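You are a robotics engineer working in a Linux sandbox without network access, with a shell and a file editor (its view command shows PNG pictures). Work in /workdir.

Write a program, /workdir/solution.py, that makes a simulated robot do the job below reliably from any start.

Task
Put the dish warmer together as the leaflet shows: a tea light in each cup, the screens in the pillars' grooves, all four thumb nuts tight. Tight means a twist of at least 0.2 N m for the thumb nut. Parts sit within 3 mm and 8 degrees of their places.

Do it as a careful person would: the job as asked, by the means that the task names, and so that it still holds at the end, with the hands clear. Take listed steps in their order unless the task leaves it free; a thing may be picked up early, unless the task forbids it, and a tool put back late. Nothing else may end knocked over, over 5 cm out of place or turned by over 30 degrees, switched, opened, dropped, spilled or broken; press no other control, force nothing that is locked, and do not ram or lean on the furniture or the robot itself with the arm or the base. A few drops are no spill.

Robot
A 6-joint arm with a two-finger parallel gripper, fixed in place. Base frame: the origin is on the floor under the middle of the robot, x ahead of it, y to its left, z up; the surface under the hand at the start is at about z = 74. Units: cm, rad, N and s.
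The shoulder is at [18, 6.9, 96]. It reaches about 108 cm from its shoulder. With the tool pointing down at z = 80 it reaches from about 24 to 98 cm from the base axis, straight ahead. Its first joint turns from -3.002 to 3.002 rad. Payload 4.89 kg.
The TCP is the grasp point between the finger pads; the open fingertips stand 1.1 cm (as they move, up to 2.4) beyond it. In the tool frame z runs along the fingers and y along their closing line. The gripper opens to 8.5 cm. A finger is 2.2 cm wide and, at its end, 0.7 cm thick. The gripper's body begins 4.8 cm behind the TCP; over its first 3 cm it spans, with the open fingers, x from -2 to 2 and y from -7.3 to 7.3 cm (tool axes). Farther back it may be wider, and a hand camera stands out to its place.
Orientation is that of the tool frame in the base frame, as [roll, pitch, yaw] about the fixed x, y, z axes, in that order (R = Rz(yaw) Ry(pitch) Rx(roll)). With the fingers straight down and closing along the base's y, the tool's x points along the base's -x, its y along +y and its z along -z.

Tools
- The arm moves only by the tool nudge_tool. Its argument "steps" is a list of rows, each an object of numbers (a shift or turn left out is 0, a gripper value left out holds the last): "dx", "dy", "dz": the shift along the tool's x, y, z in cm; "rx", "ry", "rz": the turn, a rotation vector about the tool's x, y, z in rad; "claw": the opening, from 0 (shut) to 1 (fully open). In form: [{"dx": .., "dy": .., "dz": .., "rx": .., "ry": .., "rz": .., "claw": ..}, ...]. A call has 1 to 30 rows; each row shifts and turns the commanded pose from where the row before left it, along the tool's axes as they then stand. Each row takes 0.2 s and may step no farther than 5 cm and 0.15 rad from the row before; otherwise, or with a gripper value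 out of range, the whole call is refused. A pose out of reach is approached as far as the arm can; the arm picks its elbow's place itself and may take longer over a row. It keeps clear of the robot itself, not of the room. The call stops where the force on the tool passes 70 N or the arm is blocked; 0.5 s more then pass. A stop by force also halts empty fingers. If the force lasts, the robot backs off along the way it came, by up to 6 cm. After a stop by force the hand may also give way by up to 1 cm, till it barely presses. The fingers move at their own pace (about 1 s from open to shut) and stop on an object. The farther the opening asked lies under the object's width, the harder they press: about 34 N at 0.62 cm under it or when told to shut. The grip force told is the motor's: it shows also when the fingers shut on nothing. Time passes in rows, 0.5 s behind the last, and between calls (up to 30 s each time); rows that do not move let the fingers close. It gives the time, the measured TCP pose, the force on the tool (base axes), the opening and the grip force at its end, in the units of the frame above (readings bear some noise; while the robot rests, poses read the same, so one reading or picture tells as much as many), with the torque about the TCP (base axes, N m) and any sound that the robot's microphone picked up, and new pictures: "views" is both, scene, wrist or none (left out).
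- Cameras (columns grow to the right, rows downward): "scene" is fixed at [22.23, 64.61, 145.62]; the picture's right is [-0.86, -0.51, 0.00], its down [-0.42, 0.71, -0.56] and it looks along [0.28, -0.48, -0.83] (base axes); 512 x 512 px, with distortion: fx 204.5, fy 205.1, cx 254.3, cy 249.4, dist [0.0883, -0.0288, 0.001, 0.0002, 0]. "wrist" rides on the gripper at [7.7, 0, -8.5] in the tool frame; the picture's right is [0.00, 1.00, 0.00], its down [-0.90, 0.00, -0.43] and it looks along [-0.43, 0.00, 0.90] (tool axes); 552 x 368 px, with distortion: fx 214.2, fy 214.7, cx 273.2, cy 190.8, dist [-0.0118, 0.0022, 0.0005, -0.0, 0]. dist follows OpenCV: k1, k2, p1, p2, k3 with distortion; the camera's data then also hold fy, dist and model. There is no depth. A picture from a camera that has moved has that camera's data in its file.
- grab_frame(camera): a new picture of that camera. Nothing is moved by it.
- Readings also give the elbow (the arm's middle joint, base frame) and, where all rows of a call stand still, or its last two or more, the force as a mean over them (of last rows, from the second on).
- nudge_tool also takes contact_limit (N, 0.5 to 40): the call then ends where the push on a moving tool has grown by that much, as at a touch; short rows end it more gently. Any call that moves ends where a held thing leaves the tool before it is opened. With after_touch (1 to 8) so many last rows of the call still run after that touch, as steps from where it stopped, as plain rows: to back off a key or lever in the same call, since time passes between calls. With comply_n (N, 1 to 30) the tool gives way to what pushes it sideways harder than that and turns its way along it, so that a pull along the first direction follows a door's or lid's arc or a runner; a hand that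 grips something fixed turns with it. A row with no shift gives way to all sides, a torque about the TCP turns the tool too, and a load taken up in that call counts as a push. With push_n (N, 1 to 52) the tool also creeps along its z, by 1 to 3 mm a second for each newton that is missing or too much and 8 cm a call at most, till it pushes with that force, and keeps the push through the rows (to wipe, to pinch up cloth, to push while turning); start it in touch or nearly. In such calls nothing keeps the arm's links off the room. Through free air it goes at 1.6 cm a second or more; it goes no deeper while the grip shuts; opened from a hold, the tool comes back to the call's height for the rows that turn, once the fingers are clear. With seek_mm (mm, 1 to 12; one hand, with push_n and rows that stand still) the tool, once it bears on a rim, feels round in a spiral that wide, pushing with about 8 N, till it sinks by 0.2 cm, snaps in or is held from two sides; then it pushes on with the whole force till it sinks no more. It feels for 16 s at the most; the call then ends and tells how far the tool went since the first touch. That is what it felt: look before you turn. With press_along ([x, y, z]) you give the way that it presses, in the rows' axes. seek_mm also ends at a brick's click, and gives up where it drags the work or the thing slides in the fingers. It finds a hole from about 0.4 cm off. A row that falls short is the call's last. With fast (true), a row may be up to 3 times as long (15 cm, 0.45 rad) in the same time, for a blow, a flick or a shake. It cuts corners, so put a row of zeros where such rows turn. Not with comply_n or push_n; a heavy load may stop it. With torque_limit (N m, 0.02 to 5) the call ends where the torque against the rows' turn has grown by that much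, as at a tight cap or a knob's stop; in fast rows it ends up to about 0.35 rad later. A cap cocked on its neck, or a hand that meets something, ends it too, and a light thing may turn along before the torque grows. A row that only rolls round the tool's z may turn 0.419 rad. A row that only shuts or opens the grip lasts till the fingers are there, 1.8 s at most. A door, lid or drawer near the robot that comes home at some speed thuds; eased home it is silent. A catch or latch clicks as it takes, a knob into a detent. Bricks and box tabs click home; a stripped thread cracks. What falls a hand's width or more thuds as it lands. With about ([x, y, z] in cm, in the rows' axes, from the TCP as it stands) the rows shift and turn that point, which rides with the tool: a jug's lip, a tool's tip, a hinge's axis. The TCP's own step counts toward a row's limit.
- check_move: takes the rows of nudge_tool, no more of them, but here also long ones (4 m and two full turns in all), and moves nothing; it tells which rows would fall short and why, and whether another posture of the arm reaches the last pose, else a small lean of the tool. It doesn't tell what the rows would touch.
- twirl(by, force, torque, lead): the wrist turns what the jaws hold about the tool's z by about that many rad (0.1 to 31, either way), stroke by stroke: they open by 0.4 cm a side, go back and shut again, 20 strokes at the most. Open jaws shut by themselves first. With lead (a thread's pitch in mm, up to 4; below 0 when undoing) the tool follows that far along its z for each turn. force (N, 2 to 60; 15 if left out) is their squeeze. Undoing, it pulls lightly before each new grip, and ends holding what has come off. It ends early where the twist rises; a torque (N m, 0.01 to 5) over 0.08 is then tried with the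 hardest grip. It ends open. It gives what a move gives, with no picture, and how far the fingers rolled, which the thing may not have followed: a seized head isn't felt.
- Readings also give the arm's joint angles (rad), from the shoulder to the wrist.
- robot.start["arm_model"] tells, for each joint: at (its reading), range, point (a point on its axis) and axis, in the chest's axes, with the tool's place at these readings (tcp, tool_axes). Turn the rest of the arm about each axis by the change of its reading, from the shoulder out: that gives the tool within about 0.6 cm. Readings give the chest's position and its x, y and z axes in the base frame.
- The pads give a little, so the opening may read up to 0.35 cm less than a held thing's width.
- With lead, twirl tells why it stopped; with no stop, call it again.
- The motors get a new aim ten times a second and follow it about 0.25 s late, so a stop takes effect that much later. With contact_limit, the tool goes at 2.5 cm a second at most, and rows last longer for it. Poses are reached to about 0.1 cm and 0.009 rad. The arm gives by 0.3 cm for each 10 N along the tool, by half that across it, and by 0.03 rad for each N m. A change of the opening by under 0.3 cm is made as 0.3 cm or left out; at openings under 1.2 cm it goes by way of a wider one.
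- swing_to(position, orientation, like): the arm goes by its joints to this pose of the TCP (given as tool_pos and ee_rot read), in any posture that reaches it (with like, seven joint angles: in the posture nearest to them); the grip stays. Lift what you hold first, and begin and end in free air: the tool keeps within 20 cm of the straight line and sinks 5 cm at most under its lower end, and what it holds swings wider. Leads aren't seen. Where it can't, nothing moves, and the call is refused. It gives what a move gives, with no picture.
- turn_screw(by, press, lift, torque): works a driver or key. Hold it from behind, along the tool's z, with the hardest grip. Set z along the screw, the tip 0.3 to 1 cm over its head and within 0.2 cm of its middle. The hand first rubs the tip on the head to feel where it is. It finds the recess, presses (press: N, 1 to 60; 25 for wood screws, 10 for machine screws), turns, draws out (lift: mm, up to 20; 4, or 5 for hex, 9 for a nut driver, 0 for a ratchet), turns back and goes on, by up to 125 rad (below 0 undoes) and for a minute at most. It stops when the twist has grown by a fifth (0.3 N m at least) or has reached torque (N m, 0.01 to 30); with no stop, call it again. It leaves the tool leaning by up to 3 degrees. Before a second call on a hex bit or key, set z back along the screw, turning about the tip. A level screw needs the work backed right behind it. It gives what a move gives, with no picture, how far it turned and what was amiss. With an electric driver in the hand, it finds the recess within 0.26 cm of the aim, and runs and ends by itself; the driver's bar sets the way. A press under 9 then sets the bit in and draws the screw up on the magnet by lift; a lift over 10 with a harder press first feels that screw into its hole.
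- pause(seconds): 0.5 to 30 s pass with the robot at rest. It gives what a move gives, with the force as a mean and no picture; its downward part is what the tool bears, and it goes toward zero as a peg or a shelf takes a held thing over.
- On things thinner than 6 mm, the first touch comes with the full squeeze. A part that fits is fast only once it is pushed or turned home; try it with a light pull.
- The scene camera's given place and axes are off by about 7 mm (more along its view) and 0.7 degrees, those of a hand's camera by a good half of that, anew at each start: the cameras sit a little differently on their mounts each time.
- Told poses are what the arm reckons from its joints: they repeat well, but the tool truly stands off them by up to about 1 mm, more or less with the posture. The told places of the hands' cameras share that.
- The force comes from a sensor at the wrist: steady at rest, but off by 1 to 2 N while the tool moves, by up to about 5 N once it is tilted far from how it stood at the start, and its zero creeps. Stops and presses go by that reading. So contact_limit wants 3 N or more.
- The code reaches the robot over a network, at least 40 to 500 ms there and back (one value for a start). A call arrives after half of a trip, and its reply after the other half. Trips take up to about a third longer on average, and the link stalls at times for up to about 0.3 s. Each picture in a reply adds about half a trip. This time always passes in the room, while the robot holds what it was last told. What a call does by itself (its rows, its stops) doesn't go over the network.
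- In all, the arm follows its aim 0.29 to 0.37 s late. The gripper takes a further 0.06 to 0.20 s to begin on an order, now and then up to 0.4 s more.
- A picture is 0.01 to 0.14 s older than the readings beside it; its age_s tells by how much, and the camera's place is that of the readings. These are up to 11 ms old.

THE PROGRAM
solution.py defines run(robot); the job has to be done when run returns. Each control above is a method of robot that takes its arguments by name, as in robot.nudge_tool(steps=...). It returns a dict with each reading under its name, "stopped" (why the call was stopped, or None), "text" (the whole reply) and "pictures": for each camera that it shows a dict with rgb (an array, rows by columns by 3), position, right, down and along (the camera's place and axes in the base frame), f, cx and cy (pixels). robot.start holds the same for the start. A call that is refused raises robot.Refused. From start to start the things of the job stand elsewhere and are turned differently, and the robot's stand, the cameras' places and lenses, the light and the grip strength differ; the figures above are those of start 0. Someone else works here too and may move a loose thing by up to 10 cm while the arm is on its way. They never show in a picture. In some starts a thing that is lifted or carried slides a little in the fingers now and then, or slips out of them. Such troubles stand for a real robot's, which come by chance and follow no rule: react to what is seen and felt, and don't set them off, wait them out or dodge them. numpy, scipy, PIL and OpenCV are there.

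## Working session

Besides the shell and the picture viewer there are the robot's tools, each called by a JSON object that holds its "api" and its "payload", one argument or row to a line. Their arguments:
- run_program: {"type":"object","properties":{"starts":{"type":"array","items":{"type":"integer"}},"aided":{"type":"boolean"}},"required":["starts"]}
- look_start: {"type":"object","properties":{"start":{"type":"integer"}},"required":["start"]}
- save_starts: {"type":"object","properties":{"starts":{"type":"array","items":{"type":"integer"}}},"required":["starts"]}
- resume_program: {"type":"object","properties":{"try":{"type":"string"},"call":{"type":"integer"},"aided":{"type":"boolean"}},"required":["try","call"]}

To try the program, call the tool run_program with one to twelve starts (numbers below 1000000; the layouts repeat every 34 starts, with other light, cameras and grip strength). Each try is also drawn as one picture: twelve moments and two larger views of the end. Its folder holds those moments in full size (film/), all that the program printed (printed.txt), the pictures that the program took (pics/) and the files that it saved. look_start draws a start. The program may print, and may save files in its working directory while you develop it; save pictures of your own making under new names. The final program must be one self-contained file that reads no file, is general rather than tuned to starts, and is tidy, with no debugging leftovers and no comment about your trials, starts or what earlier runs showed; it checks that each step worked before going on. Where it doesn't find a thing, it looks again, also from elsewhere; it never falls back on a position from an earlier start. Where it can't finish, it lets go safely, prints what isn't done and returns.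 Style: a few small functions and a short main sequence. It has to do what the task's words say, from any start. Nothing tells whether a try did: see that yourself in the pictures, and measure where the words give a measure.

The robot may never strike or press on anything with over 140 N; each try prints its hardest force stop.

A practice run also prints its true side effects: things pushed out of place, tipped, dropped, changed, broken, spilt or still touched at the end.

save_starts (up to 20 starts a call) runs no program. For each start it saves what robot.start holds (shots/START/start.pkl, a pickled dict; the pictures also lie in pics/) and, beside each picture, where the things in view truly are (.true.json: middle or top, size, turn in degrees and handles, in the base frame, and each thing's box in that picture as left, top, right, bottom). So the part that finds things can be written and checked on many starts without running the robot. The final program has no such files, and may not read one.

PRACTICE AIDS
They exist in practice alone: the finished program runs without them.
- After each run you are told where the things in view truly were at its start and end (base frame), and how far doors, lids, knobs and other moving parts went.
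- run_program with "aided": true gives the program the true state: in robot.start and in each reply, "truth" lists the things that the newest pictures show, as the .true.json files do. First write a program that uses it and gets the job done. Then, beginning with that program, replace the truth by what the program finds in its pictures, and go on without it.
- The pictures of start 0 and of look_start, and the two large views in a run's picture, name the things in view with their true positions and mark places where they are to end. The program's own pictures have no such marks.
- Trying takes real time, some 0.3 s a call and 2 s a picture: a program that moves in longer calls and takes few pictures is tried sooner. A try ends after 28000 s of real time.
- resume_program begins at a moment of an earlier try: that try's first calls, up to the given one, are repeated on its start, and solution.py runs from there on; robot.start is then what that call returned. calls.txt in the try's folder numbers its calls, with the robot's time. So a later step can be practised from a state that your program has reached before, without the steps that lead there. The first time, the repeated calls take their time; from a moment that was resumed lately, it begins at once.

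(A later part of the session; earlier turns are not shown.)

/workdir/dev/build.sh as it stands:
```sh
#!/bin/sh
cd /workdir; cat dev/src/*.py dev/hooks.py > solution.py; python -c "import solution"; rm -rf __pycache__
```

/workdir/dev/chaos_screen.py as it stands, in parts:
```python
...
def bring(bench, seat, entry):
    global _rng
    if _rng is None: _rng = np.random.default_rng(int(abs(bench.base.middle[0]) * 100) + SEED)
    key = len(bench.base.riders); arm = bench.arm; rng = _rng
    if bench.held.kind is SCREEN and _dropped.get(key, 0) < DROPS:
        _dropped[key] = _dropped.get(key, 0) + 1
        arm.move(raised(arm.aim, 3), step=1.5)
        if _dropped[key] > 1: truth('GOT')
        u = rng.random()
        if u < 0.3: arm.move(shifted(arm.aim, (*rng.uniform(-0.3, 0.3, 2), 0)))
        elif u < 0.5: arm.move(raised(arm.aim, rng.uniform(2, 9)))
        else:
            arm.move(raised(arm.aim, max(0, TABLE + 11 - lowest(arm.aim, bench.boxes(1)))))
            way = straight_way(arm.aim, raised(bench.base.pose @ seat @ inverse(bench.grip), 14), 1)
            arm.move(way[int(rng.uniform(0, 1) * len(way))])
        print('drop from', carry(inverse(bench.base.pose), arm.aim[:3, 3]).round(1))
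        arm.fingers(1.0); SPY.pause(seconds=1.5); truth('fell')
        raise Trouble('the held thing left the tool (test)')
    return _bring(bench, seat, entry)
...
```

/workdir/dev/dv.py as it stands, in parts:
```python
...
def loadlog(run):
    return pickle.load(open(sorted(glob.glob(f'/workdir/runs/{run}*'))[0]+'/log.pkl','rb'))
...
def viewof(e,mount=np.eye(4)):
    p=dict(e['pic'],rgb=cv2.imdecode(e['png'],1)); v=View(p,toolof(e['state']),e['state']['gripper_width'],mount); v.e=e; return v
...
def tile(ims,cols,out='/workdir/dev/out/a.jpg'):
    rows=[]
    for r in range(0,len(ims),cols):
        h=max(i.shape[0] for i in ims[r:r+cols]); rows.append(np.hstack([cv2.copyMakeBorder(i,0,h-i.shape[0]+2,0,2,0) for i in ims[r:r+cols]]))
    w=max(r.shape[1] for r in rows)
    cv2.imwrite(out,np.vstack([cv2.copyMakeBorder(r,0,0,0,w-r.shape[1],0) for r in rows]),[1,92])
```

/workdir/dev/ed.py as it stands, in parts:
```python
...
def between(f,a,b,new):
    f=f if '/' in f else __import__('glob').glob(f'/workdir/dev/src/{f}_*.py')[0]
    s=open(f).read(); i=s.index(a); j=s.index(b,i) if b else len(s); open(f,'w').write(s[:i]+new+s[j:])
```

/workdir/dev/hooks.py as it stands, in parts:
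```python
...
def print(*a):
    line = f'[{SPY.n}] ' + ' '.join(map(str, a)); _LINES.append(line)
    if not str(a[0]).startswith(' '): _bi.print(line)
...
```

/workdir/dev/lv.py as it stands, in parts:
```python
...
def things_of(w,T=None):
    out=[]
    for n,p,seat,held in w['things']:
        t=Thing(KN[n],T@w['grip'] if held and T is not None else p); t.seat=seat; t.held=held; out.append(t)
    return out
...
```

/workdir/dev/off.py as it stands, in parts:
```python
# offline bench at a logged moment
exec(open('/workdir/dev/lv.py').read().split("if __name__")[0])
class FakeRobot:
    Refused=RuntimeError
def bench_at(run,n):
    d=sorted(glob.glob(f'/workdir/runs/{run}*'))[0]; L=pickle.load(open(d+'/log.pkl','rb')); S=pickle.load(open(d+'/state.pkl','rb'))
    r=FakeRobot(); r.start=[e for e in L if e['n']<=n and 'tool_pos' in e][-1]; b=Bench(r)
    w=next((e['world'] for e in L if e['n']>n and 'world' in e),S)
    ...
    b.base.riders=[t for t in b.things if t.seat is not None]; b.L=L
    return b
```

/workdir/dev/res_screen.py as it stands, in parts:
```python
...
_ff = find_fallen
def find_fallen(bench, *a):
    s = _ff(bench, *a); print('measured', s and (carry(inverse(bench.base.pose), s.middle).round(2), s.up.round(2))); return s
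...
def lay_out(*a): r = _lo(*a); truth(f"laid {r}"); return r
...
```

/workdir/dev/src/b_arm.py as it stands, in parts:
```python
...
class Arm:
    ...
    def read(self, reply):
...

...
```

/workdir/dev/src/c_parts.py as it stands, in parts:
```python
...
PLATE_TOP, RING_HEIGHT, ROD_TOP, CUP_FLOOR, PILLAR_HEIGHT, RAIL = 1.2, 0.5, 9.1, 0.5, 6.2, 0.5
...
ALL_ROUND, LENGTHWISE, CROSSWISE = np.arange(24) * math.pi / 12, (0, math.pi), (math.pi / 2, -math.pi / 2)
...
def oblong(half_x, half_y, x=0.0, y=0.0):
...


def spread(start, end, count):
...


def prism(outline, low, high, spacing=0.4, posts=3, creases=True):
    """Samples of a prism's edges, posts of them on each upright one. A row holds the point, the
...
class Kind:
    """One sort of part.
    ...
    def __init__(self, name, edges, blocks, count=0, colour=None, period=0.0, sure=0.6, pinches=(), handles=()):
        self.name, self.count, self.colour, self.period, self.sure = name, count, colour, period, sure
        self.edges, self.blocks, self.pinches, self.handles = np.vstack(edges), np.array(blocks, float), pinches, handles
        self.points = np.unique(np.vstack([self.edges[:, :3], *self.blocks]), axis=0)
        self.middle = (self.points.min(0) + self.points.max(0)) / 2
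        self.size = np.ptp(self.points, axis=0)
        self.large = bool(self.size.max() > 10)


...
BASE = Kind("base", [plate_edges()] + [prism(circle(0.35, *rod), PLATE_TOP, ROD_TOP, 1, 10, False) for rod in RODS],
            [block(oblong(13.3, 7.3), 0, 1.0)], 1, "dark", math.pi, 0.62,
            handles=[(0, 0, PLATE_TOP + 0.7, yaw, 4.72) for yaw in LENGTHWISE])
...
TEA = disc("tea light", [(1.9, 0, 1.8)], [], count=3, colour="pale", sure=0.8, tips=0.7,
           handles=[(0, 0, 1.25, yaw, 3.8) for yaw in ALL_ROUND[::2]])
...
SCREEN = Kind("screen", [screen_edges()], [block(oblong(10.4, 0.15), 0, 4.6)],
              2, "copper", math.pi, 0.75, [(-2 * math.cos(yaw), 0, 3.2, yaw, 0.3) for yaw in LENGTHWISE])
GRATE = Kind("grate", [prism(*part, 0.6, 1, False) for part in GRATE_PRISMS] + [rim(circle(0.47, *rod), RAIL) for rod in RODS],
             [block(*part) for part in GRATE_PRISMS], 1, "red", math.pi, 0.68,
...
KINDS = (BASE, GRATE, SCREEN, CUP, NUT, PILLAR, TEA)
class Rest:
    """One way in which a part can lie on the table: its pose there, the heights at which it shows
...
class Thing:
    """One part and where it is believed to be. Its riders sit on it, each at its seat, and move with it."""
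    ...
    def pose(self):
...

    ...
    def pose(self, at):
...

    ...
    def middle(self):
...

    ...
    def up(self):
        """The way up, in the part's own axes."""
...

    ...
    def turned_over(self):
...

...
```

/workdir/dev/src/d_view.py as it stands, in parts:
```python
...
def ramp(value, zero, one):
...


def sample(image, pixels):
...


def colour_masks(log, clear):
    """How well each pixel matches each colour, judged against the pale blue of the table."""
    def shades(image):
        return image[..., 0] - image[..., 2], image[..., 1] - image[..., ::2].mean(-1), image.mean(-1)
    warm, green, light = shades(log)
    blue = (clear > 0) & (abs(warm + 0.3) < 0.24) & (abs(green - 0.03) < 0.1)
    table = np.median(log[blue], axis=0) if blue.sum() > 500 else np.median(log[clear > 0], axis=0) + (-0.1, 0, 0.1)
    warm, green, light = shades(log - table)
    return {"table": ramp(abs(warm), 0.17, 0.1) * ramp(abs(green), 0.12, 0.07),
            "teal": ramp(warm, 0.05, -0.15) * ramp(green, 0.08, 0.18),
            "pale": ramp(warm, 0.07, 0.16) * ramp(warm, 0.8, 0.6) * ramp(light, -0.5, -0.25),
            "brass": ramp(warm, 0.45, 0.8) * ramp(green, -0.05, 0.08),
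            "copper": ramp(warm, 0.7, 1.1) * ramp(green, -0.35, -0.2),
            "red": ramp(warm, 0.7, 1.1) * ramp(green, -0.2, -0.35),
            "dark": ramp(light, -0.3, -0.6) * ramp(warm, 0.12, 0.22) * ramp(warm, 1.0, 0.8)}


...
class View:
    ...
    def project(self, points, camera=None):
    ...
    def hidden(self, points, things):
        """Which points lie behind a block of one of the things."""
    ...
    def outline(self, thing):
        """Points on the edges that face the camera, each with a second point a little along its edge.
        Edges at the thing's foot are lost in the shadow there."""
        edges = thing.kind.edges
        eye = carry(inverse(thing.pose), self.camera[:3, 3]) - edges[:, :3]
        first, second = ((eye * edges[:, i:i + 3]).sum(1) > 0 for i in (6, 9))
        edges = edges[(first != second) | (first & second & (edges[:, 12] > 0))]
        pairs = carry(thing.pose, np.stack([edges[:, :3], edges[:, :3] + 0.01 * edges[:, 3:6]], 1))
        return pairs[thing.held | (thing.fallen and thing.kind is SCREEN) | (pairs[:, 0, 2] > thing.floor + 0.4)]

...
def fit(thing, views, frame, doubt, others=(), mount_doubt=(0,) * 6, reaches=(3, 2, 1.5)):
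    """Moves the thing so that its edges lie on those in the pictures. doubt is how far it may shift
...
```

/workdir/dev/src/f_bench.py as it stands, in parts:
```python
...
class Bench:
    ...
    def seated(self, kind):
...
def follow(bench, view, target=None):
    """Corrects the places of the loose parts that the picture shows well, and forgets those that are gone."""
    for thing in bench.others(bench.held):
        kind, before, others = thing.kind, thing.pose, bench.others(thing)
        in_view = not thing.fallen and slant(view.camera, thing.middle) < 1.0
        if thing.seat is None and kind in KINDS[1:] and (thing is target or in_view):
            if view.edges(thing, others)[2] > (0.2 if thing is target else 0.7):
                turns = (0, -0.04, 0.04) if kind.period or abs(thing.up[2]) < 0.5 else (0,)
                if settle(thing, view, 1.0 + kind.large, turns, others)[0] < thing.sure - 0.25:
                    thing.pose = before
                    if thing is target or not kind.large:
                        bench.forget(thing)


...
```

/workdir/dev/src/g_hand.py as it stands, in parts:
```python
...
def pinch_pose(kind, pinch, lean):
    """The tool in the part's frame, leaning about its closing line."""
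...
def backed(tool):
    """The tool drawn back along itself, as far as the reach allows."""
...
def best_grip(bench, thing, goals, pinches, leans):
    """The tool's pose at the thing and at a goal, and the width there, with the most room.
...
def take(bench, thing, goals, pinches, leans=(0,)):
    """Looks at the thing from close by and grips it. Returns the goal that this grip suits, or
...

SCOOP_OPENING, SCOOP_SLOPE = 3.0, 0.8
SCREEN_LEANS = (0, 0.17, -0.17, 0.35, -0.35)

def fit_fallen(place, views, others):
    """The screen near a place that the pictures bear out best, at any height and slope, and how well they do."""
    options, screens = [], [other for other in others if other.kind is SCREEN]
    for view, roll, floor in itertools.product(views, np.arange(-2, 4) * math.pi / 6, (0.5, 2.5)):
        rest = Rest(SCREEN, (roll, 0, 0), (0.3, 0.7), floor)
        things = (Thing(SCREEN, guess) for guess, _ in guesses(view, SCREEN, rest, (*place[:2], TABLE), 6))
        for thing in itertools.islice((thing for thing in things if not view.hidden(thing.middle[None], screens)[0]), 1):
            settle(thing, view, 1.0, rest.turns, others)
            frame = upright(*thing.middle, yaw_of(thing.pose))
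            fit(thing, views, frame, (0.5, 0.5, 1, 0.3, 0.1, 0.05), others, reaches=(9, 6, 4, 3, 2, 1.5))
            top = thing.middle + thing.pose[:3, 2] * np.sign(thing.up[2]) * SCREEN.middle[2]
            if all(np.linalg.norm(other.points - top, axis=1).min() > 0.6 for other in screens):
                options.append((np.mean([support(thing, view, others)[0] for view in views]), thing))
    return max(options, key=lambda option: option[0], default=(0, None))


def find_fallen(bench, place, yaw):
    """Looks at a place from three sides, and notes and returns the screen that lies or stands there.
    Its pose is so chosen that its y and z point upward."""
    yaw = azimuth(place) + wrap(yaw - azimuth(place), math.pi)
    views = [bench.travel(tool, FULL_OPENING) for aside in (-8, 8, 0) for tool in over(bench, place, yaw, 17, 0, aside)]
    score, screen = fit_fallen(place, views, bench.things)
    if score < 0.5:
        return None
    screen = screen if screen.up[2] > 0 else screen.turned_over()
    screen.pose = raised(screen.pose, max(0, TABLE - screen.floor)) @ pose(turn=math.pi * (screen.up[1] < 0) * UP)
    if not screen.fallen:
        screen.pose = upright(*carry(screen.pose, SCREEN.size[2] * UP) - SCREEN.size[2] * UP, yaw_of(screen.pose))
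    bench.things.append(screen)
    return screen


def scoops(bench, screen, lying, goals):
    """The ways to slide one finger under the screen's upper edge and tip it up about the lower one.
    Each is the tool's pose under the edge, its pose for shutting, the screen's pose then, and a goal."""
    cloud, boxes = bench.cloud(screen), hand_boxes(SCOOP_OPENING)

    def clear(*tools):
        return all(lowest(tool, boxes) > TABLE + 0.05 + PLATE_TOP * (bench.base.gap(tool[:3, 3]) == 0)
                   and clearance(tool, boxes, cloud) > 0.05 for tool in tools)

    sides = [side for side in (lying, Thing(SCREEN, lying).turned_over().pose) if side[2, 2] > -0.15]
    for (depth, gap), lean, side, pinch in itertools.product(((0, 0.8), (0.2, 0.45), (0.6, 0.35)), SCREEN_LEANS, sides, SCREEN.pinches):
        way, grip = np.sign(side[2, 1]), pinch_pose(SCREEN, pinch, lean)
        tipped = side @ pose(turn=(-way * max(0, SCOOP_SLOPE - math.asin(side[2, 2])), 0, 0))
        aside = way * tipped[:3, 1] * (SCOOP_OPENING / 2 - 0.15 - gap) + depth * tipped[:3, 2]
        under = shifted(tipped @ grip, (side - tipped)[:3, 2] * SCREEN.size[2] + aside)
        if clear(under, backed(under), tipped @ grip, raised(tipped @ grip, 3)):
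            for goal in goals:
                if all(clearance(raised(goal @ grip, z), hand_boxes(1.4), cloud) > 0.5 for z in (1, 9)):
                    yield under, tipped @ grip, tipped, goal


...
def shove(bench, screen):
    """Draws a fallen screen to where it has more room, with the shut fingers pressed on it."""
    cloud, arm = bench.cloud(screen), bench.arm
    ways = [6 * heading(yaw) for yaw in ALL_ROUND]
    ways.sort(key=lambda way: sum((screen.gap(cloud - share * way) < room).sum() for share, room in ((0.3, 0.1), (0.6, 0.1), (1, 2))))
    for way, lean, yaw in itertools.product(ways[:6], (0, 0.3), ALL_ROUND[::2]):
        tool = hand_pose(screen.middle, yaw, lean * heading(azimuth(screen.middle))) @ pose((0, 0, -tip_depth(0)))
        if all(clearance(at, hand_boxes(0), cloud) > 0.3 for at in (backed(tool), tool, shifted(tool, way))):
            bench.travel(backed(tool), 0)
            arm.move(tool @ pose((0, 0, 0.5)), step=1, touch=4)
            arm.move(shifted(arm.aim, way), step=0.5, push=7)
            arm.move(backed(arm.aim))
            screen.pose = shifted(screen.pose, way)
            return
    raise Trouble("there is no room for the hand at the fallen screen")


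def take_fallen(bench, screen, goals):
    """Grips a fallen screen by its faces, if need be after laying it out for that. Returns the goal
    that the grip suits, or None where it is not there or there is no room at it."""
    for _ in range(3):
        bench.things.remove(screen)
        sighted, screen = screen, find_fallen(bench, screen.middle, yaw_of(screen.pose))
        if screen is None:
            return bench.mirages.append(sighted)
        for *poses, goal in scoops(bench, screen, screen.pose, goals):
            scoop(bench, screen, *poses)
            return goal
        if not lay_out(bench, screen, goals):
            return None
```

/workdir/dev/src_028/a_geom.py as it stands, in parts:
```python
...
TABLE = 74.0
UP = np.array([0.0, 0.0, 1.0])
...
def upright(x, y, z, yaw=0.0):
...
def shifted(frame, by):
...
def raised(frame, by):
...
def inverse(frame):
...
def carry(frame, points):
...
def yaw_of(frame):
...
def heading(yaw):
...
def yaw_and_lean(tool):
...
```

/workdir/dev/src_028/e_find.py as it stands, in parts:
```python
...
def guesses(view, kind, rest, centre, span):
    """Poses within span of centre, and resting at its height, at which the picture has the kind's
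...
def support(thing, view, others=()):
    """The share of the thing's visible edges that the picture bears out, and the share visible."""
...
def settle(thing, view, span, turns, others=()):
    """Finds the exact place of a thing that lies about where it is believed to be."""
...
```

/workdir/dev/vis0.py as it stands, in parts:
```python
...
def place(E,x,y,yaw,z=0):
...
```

View /workdir/dev/out/a.jpg

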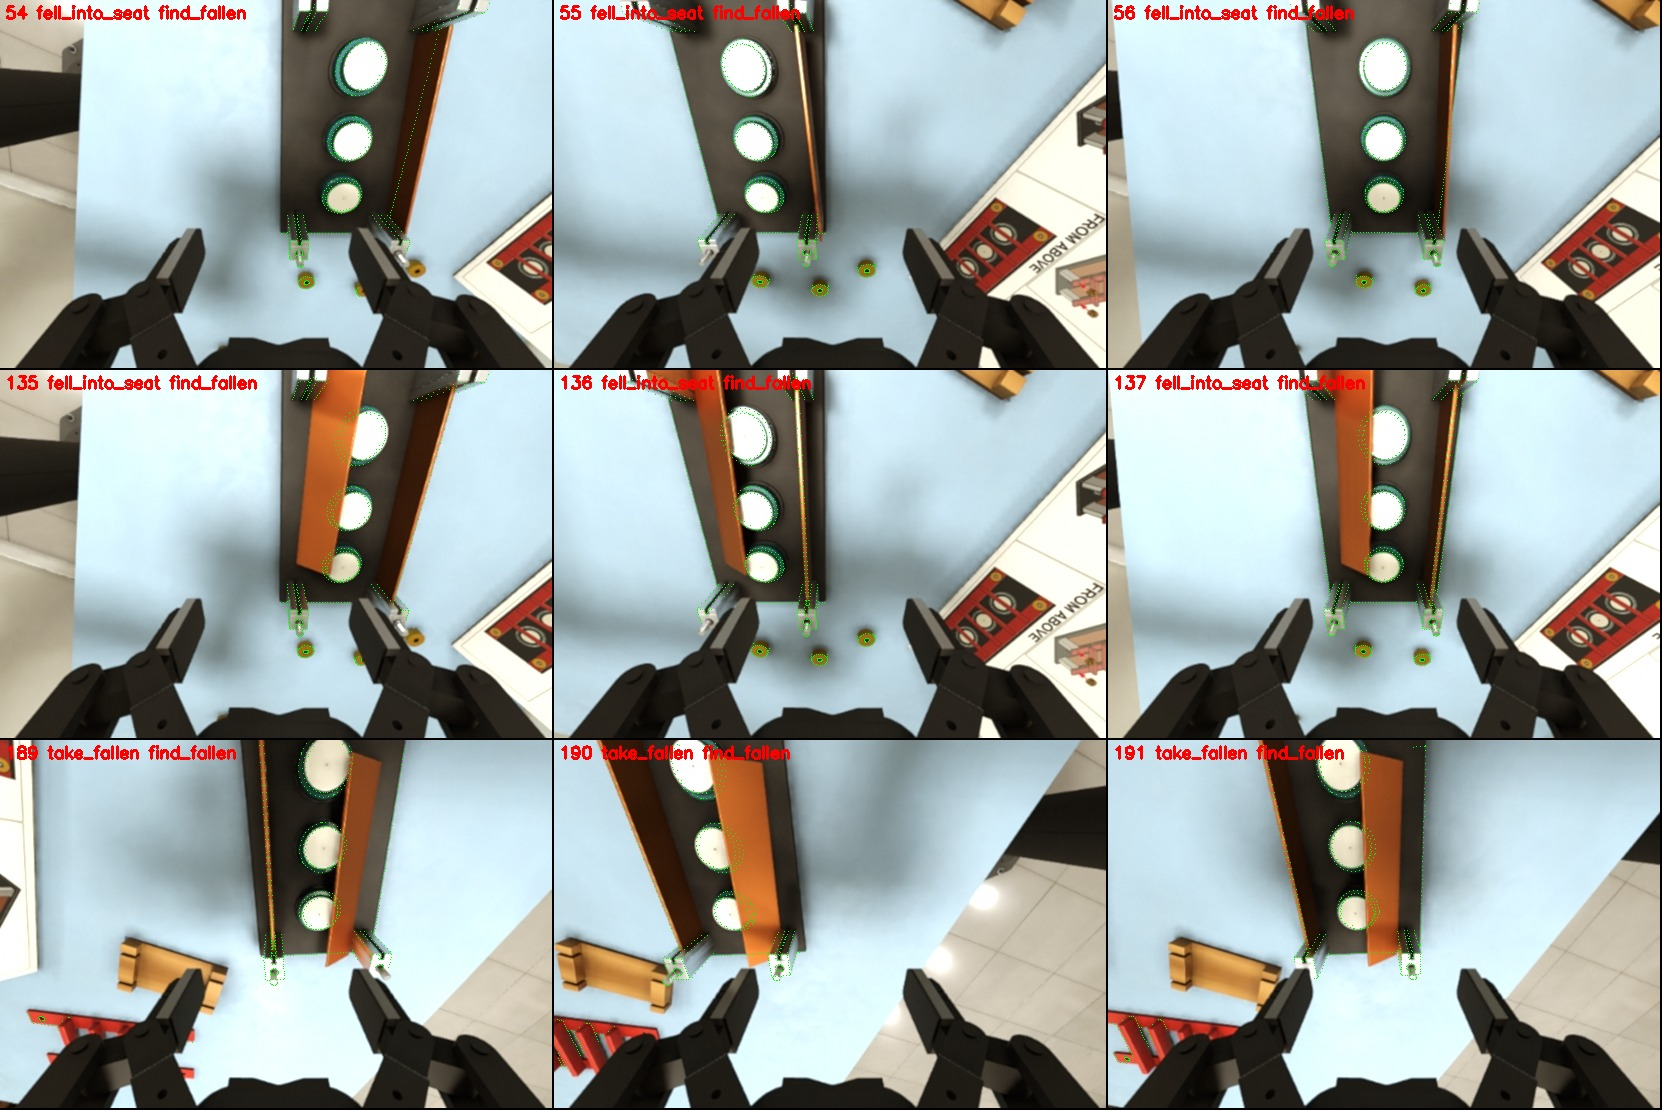

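```bash
cd /workdir; cat > dev/k31.py <<'EOF'
# all logged find_fallen calls against the truth
exec(open('/workdir/dev/off.py').read())
def cases(runs):
    for run in runs:
        L=loadlog(run); grp=[]; truth=None
        for e in L+[{'stack':[],'n':-1}]:
            if 'find_fallen' in e['stack']:
                if 'png' in e: grp.append(e)
                if len(grp)<3: continue
            if grp:
                yield run,grp,L
                grp=[]
def truth_at(L,n):
    T=[[t for t in e['truth'] if t['name']=='wind screen'] for e in L if e.get('truth') and n-14<=e['n']<=n]
    T=[t for t in T if t]
    return [t for ts in T[-3:] for t in ts]
if __name__=='__main__':
  for run,grp,L in cases(sys.argv[1:]):
    w=grp[0]['world']; T=things_of(w); V=[viewof(e,w['mount']) for e in grp]
    base=[t for t in T if t.kind is BASE][0]; base.riders=[t for t in T if t.seat is not None]
    tool=V[-1].tool; place=tool[:3,3]-3*heading(yaw_and_lean(tool)[0]); t0=time.time()
    sc,t=fit_fallen(place,V,T); tr=truth_at(L,grp[-1]['n'])
    known=[o for o in T if o.kind is SCREEN]
    tr=[x for x in tr if math.dist(x['centre'][:2],place[:2])<13 and all(math.dist(x['centre'],o.middle)>1 for o in known)]
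    s=f"{run} {grp[0]['n']} score {sc:.2f} "
    if t and tr:
        x=min(tr,key=lambda x:math.dist(x['centre'],t.middle)); tilt=min(x['tilt'],180-x['tilt'])
        s+=f"miss {math.dist(x['centre'],t.middle):.2f} tilt {math.degrees(math.acos(abs(t.up[2]))):.0f} true {tilt}"
    else: s+=f"found {t is not None} truth {len(tr)}"
    print(s,round(time.time()-t0,1),'s')
EOF
python3 dev/k31.py 029_start0 029_start1 029_start2 029_start3 030 031 032
```

```text
030 23 score 0.92 miss 0.27 tilt 9 true 0 10.7 s
030 49 score 0.94 found True truth 0 10.3 s
030 81 score 0.84 miss 0.08 tilt 74 true 74 9.8 s
031 23 score 0.91 miss 0.09 tilt 3 true 0 10.7 s
031 49 score 0.35 found True truth 0 10.9 s
031 102 score 0.60 found True truth 0 10.5 s
031 139 score 0.66 found True truth 0 10.6 s
031 177 score 0.69 found True truth 0 10.6 s
031 222 score 0.72 found True truth 0 10.7 s
031 267 score 0.51 found True truth 0 11.2 s
031 304 score 0.78 found True truth 0 10.8 s
031 345 score 0.77 found True truth 0 11.0 s
032 25 score 0.92 miss 0.15 tilt 1 true 0 10.9 s
032 51 score 0.48 found True truth 0 11.3 s
032 54 score 0.53 miss 0.51 tilt 0 true 0 10.4 s
032 57 score 0.74 miss 1.14 tilt 26 true 0 10.0 s
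032 103 score 0.68 miss 3.60 tilt 18 true 0 11.3 s
032 106 score 0.67 miss 0.72 tilt 12 true 0 10.8 s
032 132 score 0.82 found True truth 0 11.4 s
032 135 score 0.89 miss 2.99 tilt 85 true 51 10.6 s
032 138 score 0.84 miss 0.15 tilt 48 true 51 10.3 s
032 150 score 0.82 miss 0.13 tilt 48 true 51 11.0 s
032 163 score 0.87 miss 3.12 tilt 82 true 52 10.8 s
032 176 score 0.87 miss 3.54 tilt 70 true 52 10.5 s
032 189 score 0.84 miss 3.25 tilt 80 true 52 10.4 s
032 198 score 0.85 miss 0.11 tilt 48 true 52 9.9 s
032 207 score 0.88 miss 0.08 tilt 49 true 52 10.1 s
032 220 score 0.86 miss 0.16 tilt 49 true 52 10.0 s
032 236 score 0.85 miss 0.16 tilt 48 true 52 9.8 s
032 249 score 0.84 miss 3.32 tilt 77 true 52 9.7 s
032 258 score 0.86 miss 0.17 tilt 48 true 52 9.8 s
```

```bash
cd /workdir; cat > dev/k32.py <<'EOF'
exec(open('/workdir/dev/off.py').read())
ims=[]
for run,ns in (('030',(81,)),('029_start1',(33,)),('029_start2',(33,)),('029_start3',(77,)),('032',(54,190)),('028_start50',(250,253)),('031',(102,))):
    L=loadlog(run)
    for n in ns:
        e=[e for e in L if e['n']>=n and 'png' in e][0]; v=viewof(e,e['world']['mount'])
        log=np.log(cv2.GaussianBlur(v.picture['rgb'].astype(np.float32),(0,0),0.8)+6)
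        w=log[...,0]-log[...,2]; g=log[...,1]-log[...,::2].mean(-1)
        blue=(v.clear>0)&(abs(w+0.3)<0.24)&(abs(g-0.03)<0.1); log=log-np.median(log[blue],axis=0)
        w=log[...,0]-log[...,2]; g=log[...,1]-log[...,::2].mean(-1); rg=log[...,0]-log[...,1]
        m=v.masks['copper']*ramp(rg,0.55,0.7)
        im=np.hstack([v.picture['rgb'][...,::-1],np.uint8(255*np.dstack([m,m,v.masks['copper']]))])
        ims.append(cv2.resize(im,None,fx=.5,fy=.5,interpolation=cv2.INTER_AREA))
tile(ims,3)
EOF
python3 dev/k32.py
```

```text
(no output)
```

View /workdir/dev/out/a.jpg

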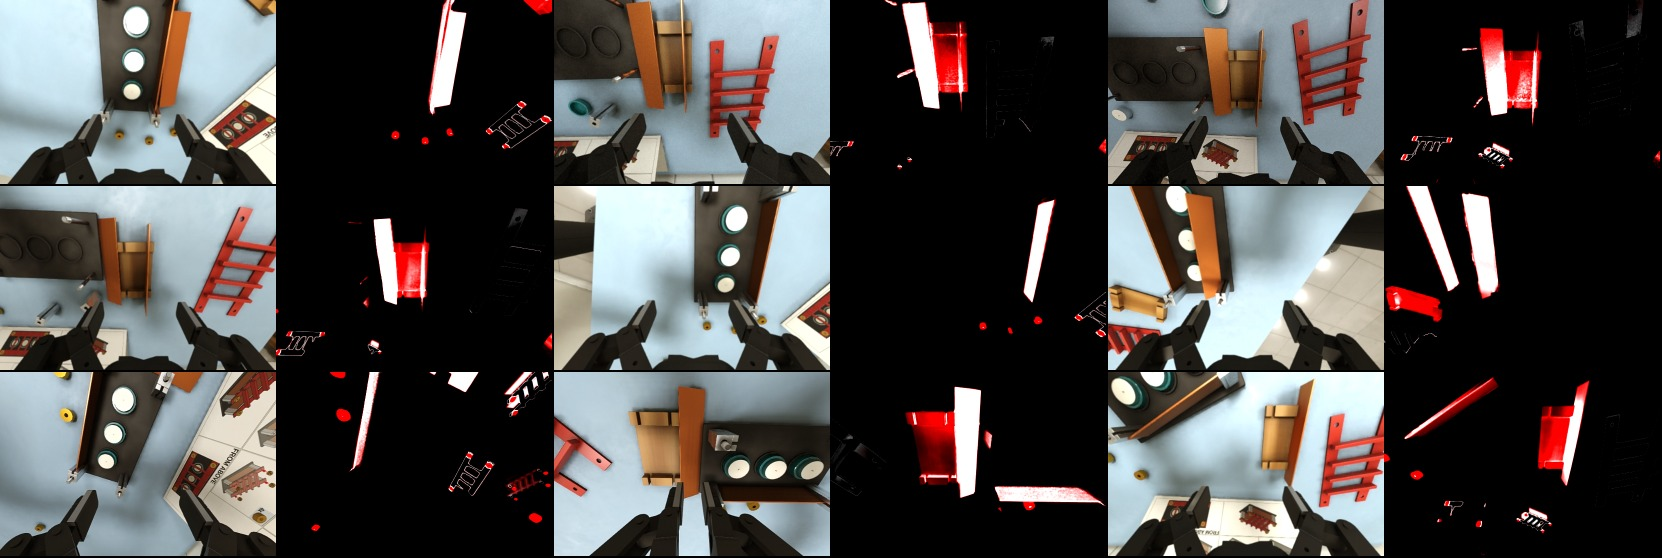

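```bash
cd /workdir; cp -r dev/src dev/src_032; cat > /tmp/e1.py <<'EOF'
import sys; sys.path.insert(0,'dev'); from ed import *
sub('c','''GRATE = Kind("grate",''','''SHEET = Kind("screen", [prism(oblong(10.4, 0.15), 0, 4.6, 0.5, 9, False)], SCREEN.blocks, 0, "rust", math.pi)
GRATE = Kind("grate",''')
sub('d','''    warm, green, light = shades(log - table)
    return {''','''    warm, green, light = shades(log - table)
    copper = ramp(warm, 0.7, 1.1) * ramp(green, -0.35, -0.2)
    return {''')
sub('d','''            "copper": ramp(warm, 0.7, 1.1) * ramp(green, -0.35, -0.2),
''','''            "copper": copper,
            "rust": copper * ramp(warm / 2 - green, 0.5, 0.65),
''')
sub('d','''(thing.fallen and thing.kind is SCREEN)''','''(thing.kind is SHEET or thing.fallen and thing.kind is SCREEN)''')
between('g','def fit_fallen','def find_fallen','''def face_shows(sheet, view, others):
    """The solid angle of what is in view of a screen's face, and that of the part of it that has its colour."""
    points = carry(sheet.pose, [(x, 0, z) for x in spread(-10.4, 10.4, 20) for z in spread(0, 4.6, 10)])
    pixels, rays = view.project(points), points - view.camera[:3, 3]
    angles = abs(rays @ sheet.pose[:3, 1]) / np.linalg.norm(rays, axis=1) ** 3 * sample(view.clear, pixels)
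    angles *= ~view.hidden(points, others) & (points[:, 2] > TABLE - 0.3)
    return angles.sum(), angles @ sample(view.masks[SHEET.colour], pixels)


def fit_fallen(place, views, others):
    """The pose near a place, at any height and slope, in which a screen explains most of the pictures, if any does."""
    options, screens = [], [other for other in others if other.kind is SCREEN]
    for view, roll, floor in itertools.product(views, np.arange(-2, 4) * math.pi / 6, (0.5, 2.5)):
        rest = Rest(SHEET, (roll, 0, 0), (0.3, 0.7), floor)
        sheets = (Thing(SHEET, guess) for guess, _ in guesses(view, SHEET, rest, (*place[:2], TABLE), 6))
        for sheet in itertools.islice((sheet for sheet in sheets if not view.hidden(sheet.middle[None], screens)[0]), 1):
            settle(sheet, view, 1.0, rest.turns, others)
            frame = upright(*sheet.middle, yaw_of(sheet.pose))
            fit(sheet, views, frame, (0.5, 0.5, 1, 0.3, 0.1, 0.05), others, reaches=(9, 6, 4, 3, 2, 1.5))
            shown, matched = np.sum([face_shows(sheet, view, others) for view in views], axis=0)
            edges = np.mean([support(sheet, view, others)[0] for view in views])
            options.append(((3 * matched - 2 * shown) * edges, sheet, shown, matched / (shown + 1e-9), edges))
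    return sorted(options, key=lambda option: -option[0])


''')
EOF
python3 /tmp/e1.py; sed -i 's/sc,t=fit_fallen(place,V,T);/O=fit_fallen(place,V,T); sc,t,*more=O[0] if O else (0,None);/; s/print(s,round/print(s,np.round(more,2),round/' dev/k31.py; python3 dev/k31.py 030 031 032
```

```text
030 23 score 0.03 miss 0.11 tilt 0 true 0 [0.16 0.73 0.87] 9.9 s
030 49 score 0.46 found True truth 0 [0.5  1.   0.93] 10.4 s
030 81 score 0.57 miss 0.08 tilt 74 true 74 [0.74 0.96 0.87] 10.3 s
031 23 score 0.02 miss 0.44 tilt 3 true 0 [0.15 0.73 0.77] 10.2 s
031 49 score 0.00 found True truth 0 [0.15 0.68 0.34] 9.9 s
031 102 score 0.00 found True truth 0 [0.15 0.69 0.32] 9.5 s
031 139 score 0.01 found True truth 0 [0.16 0.74 0.34] 9.6 s
031 177 score 0.00 found True truth 0 [0.08 0.67 0.32] 9.9 s
031 222 score 0.00 found True truth 0 [0.   0.   0.85] 9.9 s
031 267 score 0.00 found True truth 0 [0.15 0.7  0.32] 9.5 s
031 304 score 0.00 found True truth 0 [0.   0.   0.85] 9.3 s
031 345 score -0.00 found True truth 0 [0.   0.   0.68] 9.8 s
032 25 score 0.02 miss 0.45 tilt 3 true 0 [0.15 0.72 0.76] 10.1 s
032 51 score 0.02 found True truth 0 [0.15 0.78 0.34] 10.1 s
032 54 score 0.03 miss 1.85 tilt 5 true 0 [0.23 0.74 0.61] 8.7 s
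032 57 score 0.02 miss 0.67 tilt 1 true 0 [0.19 0.72 0.83] 8.9 s
032 103 score 0.05 miss 0.08 tilt 0 true 0 [0.19 0.77 0.85] 9.9 s
032 106 score 0.01 miss 0.51 tilt 2 true 0 [0.13 0.69 0.75] 10.5 s
032 132 score -0.04 found True truth 0 [0.24 0.15 0.11] 7.4 s
032 135 score 0.51 miss 0.27 tilt 49 true 51 [0.56 1.   0.92] 10.0 s
032 138 score 0.58 miss 0.15 tilt 48 true 51 [0.68 0.99 0.89] 9.5 s
032 150 score 0.54 miss 0.20 tilt 48 true 51 [0.65 0.99 0.85] 9.8 s
032 163 score 0.53 miss 0.19 tilt 48 true 52 [0.65 0.99 0.84] 9.8 s
032 176 score 0.53 miss 0.22 tilt 48 true 52 [0.66 0.99 0.84] 10.3 s
032 189 score 0.55 miss 0.18 tilt 48 true 52 [0.65 0.99 0.86] 10.4 s
032 198 score 0.50 miss 0.11 tilt 48 true 52 [0.69 0.93 0.91] 10.0 s
032 207 score 0.54 miss 0.09 tilt 49 true 52 [0.73 0.94 0.91] 9.6 s
032 220 score 0.56 miss 0.20 tilt 49 true 52 [0.66 0.99 0.88] 9.8 s
032 236 score 0.54 miss 0.21 tilt 48 true 52 [0.66 0.99 0.85] 9.8 s
032 249 score 0.54 miss 0.21 tilt 48 true 52 [0.66 0.99 0.85] 10.2 s
032 258 score 0.49 miss 0.18 tilt 48 true 52 [0.69 0.93 0.9 ] 9.7 s
```

```bash
cd /workdir; sed -i 's/((3 \* matched - 2 \* shown) \* edges, sheet/((2 * matched - shown) * (edges - 0.45) * (edges > 0.45), sheet/' dev/src/g_hand.py; python3 - <<'EOF'
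s=open('/workdir/dev/k31.py').read()
s=s.replace('''s+=f"miss {math.dist(x['centre'],t.middle):.2f} tilt''','''s+=f"miss {((t.middle-x['centre'])@upright(0,0,0,yaw_of(t.pose))[:3,:3]).round(2)} tilt''').replace("in cases(sys.argv[1:]):","in cases(sys.argv[1:]):\n    if run=='032' and grp[0]['n']>140: continue")
open('/workdir/dev/k31.py','w').write(s)
EOF
python3 dev/k31.py 030 031 032
```

```text
030 23 score 0.03 miss [ 0.02 -0.09 -0.05] tilt 0 true 0 [0.16 0.73 0.87] 9.4 s
030 49 score 0.24 found True truth 0 [0.5  1.   0.93] 10.1 s
030 81 score 0.29 miss [ 0.08 -0.02 -0.01] tilt 74 true 74 [0.74 0.96 0.87] 10.2 s
031 23 score 0.02 miss [-0.05 -0.04 -0.43] tilt 3 true 0 [0.15 0.73 0.77] 9.7 s
031 49 score 0.00 found True truth 0 [0.6  0.22 0.29] 9.5 s
031 102 score 0.00 found True truth 0 [0.08 0.24 0.38] 9.3 s
031 139 score 0.00 found True truth 0 [0.56 0.21 0.26] 9.5 s
031 177 score 0.00 found True truth 0 [0.57 0.22 0.3 ] 9.7 s
031 222 score 0.00 found True truth 0 [0.55 0.23 0.29] 9.8 s
031 267 score 0.00 found True truth 0 [0.01 0.04 0.45] 10.3 s
031 304 score 0.00 found True truth 0 [0.03 0.23 0.18] 9.7 s
031 345 score 0.00 found True truth 0 [0.12 0.36 0.42] 9.8 s
032 25 score 0.02 miss [ 0.05 -0.03 -0.45] tilt 3 true 0 [0.15 0.72 0.76] 9.5 s
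032 51 score 0.00 found True truth 0 [0.16 0.22 0.41] 9.4 s
032 54 score 0.02 miss [ 1.77  0.19 -0.49] tilt 5 true 0 [0.23 0.74 0.61] 8.3 s
032 57 score 0.03 miss [-0.01  0.09 -0.66] tilt 1 true 0 [0.19 0.72 0.83] 9.4 s
032 103 score 0.04 miss [-0.06 -0.05  0.03] tilt 0 true 0 [0.19 0.77 0.85] 10.6 s
032 106 score 0.01 miss [-0.05 -0.05 -0.5 ] tilt 2 true 0 [0.13 0.69 0.75] 10.3 s
032 132 score 0.00 found True truth 0 [0.24 0.15 0.11] 7.3 s
032 135 score 0.26 miss [0.16 0.06 0.21] tilt 49 true 51 [0.56 1.   0.92] 9.8 s
032 138 score 0.29 miss [0.08 0.06 0.11] tilt 48 true 51 [0.68 0.99 0.89] 10.0 s
```

```bash
cd /workdir; cat > /tmp/e2.py <<'EOF'
import sys; sys.path.insert(0,'dev'); from ed import *
sub('c','''        self.points = np.unique(np.vstack([self.edges[:, :3], *self.blocks]), axis=0)
''','''        tops = [(x, y, hi[2]) for lo, hi in self.blocks for x in spread(lo[0], hi[0], 1) for y in spread(lo[1], hi[1], 1)]
        self.points = np.unique(np.vstack([self.edges[:, :3], *self.blocks, tops]), axis=0)
''')
sub('d','''(thing.kind is SHEET or thing.fallen and thing.kind is SCREEN)''','''(thing.kind is SHEET)''')
sub('g','''            options.append(((2 * matched - shown) * (edges - 0.45) * (edges > 0.45), sheet, shown, matched / (shown + 1e-9), edges))
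    return sorted(options, key=lambda option: -option[0])
''','''            if edges > 0.52 and matched > 0.55 * shown > 0.02:
                options.append(((2 * matched - shown) * (edges - 0.45), Thing(SCREEN, sheet.pose)))
    return max(options, key=lambda option: option[0], default=(0, None))[1]
''')
sub('g','''"""The pose near a place, at any height and slope, in which a screen explains most of the pictures, if any does."""''',
'''"""The screen near a place, at any height and slope, that explains most of the pictures, if any does."""''')
sub('g','''    score, screen = fit_fallen(place, views, bench.things)
    if score < 0.5:
''','''    screen = fit_fallen(place, views, bench.things)
    if screen is None:
''')
sub('g','SCOOP_OPENING, SCOOP_SLOPE = 3.0, 0.8','SCOOP_OPENING = 3.0')
between('g','''    sides = [side for side in (lying''','''        if clear(under, backed(under)''','''    sides = [side for side in (lying, Thing(SCREEN, lying).turned_over().pose) if side[2, 2] > -0.15]
    for (depth, gap), x, slope, lean, side, yaw in itertools.product(
            ((0, 0.8), (0.2, 0.45), (0.6, 0.35)), (2, 1.1, 2.8, 0.3, 3.6), (0.8, 1.1, 1.35), SCREEN_LEANS, sides, LENGTHWISE):
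        way, rise = np.sign(side[2, 1]), max(0, slope - math.asin(side[2, 2]))
        grip = pinch_pose(SCREEN, (-x * math.cos(yaw), 0, 3.2, yaw, 0.3), lean)
        tipped = side @ pose(turn=(-way * rise, 0, 0))
        aside = way * tipped[:3, 1] * (SCOOP_OPENING / 2 - 0.15 - gap) + depth * tipped[:3, 2]
        under = shifted(tipped @ grip, (side - tipped)[:3, 2] * SCREEN.size[2] + aside)
''')
sub('g','''        if clear(under, backed(under)''','''        if rise < 0.95 and clear(under, backed(under)''')
sub('g','''    ways = [6 * heading(yaw) for yaw in ALL_ROUND]
''','''    ways = [6 * heading(yaw_of(screen.pose) + turn) for turn in ALL_ROUND if abs(math.sin(turn)) * screen.up[2] < 0.3]
''')
sub('f','''        if thing.seat is None and kind in KINDS[1:] and (thing is target or in_view):''','''        if thing.seat is None and kind in KINDS[1:] and (thing is target or in_view) and not (thing.fallen and kind is SCREEN):''')
sub('g','''        if screen is None:
            return bench.mirages.append(sighted)
''','''        if screen is None:
            return bench.mirages.append(sighted)
        if not screen.fallen:
            return take(bench, screen, goals, SCREEN.pinches, SCREEN_LEANS)
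''')
EOF
python3 /tmp/e2.py; grep -n "kind is SCREEN and thing.fallen\|SCREEN and thing.fallen" dev/src/*.py; cat > dev/k33.py <<'EOF'
# which way would the recovery choose in the logged cases
exec(open('/workdir/dev/off.py').read())
for run,n in (('032',140),('030',83),('030',51),('029_start1',34),('029_start2',34),('029_start3',78)):
    b=bench_at(run,n); V=[viewof(e,b.mount) for e in b.L if n-2<=e['n']<=n and 'png' in e]
    fs=[t for t in b.things if t.kind is SCREEN and t.fallen]
    if not fs: print(run,n,'none'); continue
    s=fs[0]; b.things.remove(s); t0=time.time(); t=fit_fallen(s.middle,V,b.things)
    if t is None: print(run,n,'not fitted'); continue
    t=t if t.up[2]>0 else t.turned_over(); t.pose=raised(t.pose,max(0,TABLE-t.floor))@pose(turn=math.pi*(t.up[1]<0)*UP); b.things.append(t); t1=time.time()
    side=[y for y in (5.5,-5.5) if all(abs(o.seat[1,3]-y)>1 for o in b.seated(SCREEN))]
    goals=[b.base.pose@upright(0,side[0],PLATE_TOP,yaw) for yaw in LENGTHWISE]
    S=next(scoops(b,t,t.pose,goals),None)
    print(run,n,carry(inverse(b.base.pose),t.middle).round(1),t.up.round(2),S and ('slope',round(math.asin(S[2][2,2]),2),'tool in screen',carry(inverse(S[2]),S[1][:3,3]).round(1),'under',carry(inverse(t.pose),carry(S[0],(0,0,2.4))).round(1)),round(t1-t0),round(time.time()-t1))
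EOF
python3 dev/k33.py
```

```text
dev/src/f_bench.py:160:                        and (kind is SCREEN and thing.fallen
dev/src/h_job.py:221:            if kind is SCREEN and thing.fallen:
032 140 [3.3 3.  2.8] [0.   0.75 0.67] ('slope', 1.35, 'tool in screen', array([-0.2,  0. ,  5.4]), 'under', array([ 0.6, -0.4,  3.1])) 9 0
030 83 none
030 51 [-1.1 -8.8  1. ] [-0.02  0.96  0.27] None 10 0
029_start1 34 [14.4 -4.7  2. ] [-0.    0.95  0.3 ] None 10 0
029_start2 34 [15.1 -1.4  1.1] [-0.01  0.92  0.39] None 9 0
029_start3 78 [15.  -3.1  1.3] [0.01 0.88 0.48] ('slope', 1.35, 'tool in screen', array([2. , 0. , 5.6]), 'under', array([ 2. , -0.7,  3.3])) 10 0
```

```bash
cd /workdir; cat >> dev/k33.py <<'EOF'
    if not S:
        def take(bench,thing,places,pinches,leans):
            g=best_grip(bench,thing,places,pinches,leans); print('   places',len(places),'grip',g and (carry(inverse(thing.pose),g[0][:3,3]).round(1),round(g[2],2)))
        t1=time.time(); lay_out(b,t,goals); print('   ',round(time.time()-t1),'s, teas',len(b.seated(TEA)))
EOF
python3 dev/k33.py
```

```text
032 140 [3.3 3.  2.8] [0.   0.75 0.67] ('slope', 1.35, 'tool in screen', array([-0.2,  0. ,  5.4]), 'under', array([ 0.6, -0.4,  3.1])) 9 0
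030 83 none
030 51 [-1.1 -8.8  1. ] [-0.02  0.96  0.27] None 10 0
   places 6 grip (array([0.2, 1.3, 2.7]), np.float64(4.51))
    2 s, teas 3
029_start1 34 [14.4 -4.7  2. ] [-0.    0.95  0.3 ] None 10 0
   places 6 grip (array([-10. ,   1.1,   2.6]), np.float64(4.48))
    1 s, teas 0
029_start2 34 [15.1 -1.4  1.1] [-0.01  0.92  0.39] None 10 0
   places 6 grip (array([9.8, 1.2, 2.8]), np.float64(4.36))
    1 s, teas 0
029_start3 78 [15.  -3.1  1.3] [0.01 0.88 0.48] ('slope', 1.35, 'tool in screen', array([2. , 0. , 5.6]), 'under', array([ 2. , -0.7,  3.3])) 10 0
```

```bash
cd /workdir; sed -i 's/if u < 0.3:/if u < 0.2:/; s/elif u < 0.5:/elif u < 0.7:/' dev/chaos_screen.py; dev/build.sh; cat dev/chaos_screen.py >> solution.py; python3 -c "import solution"
```

```text
(no output)
```

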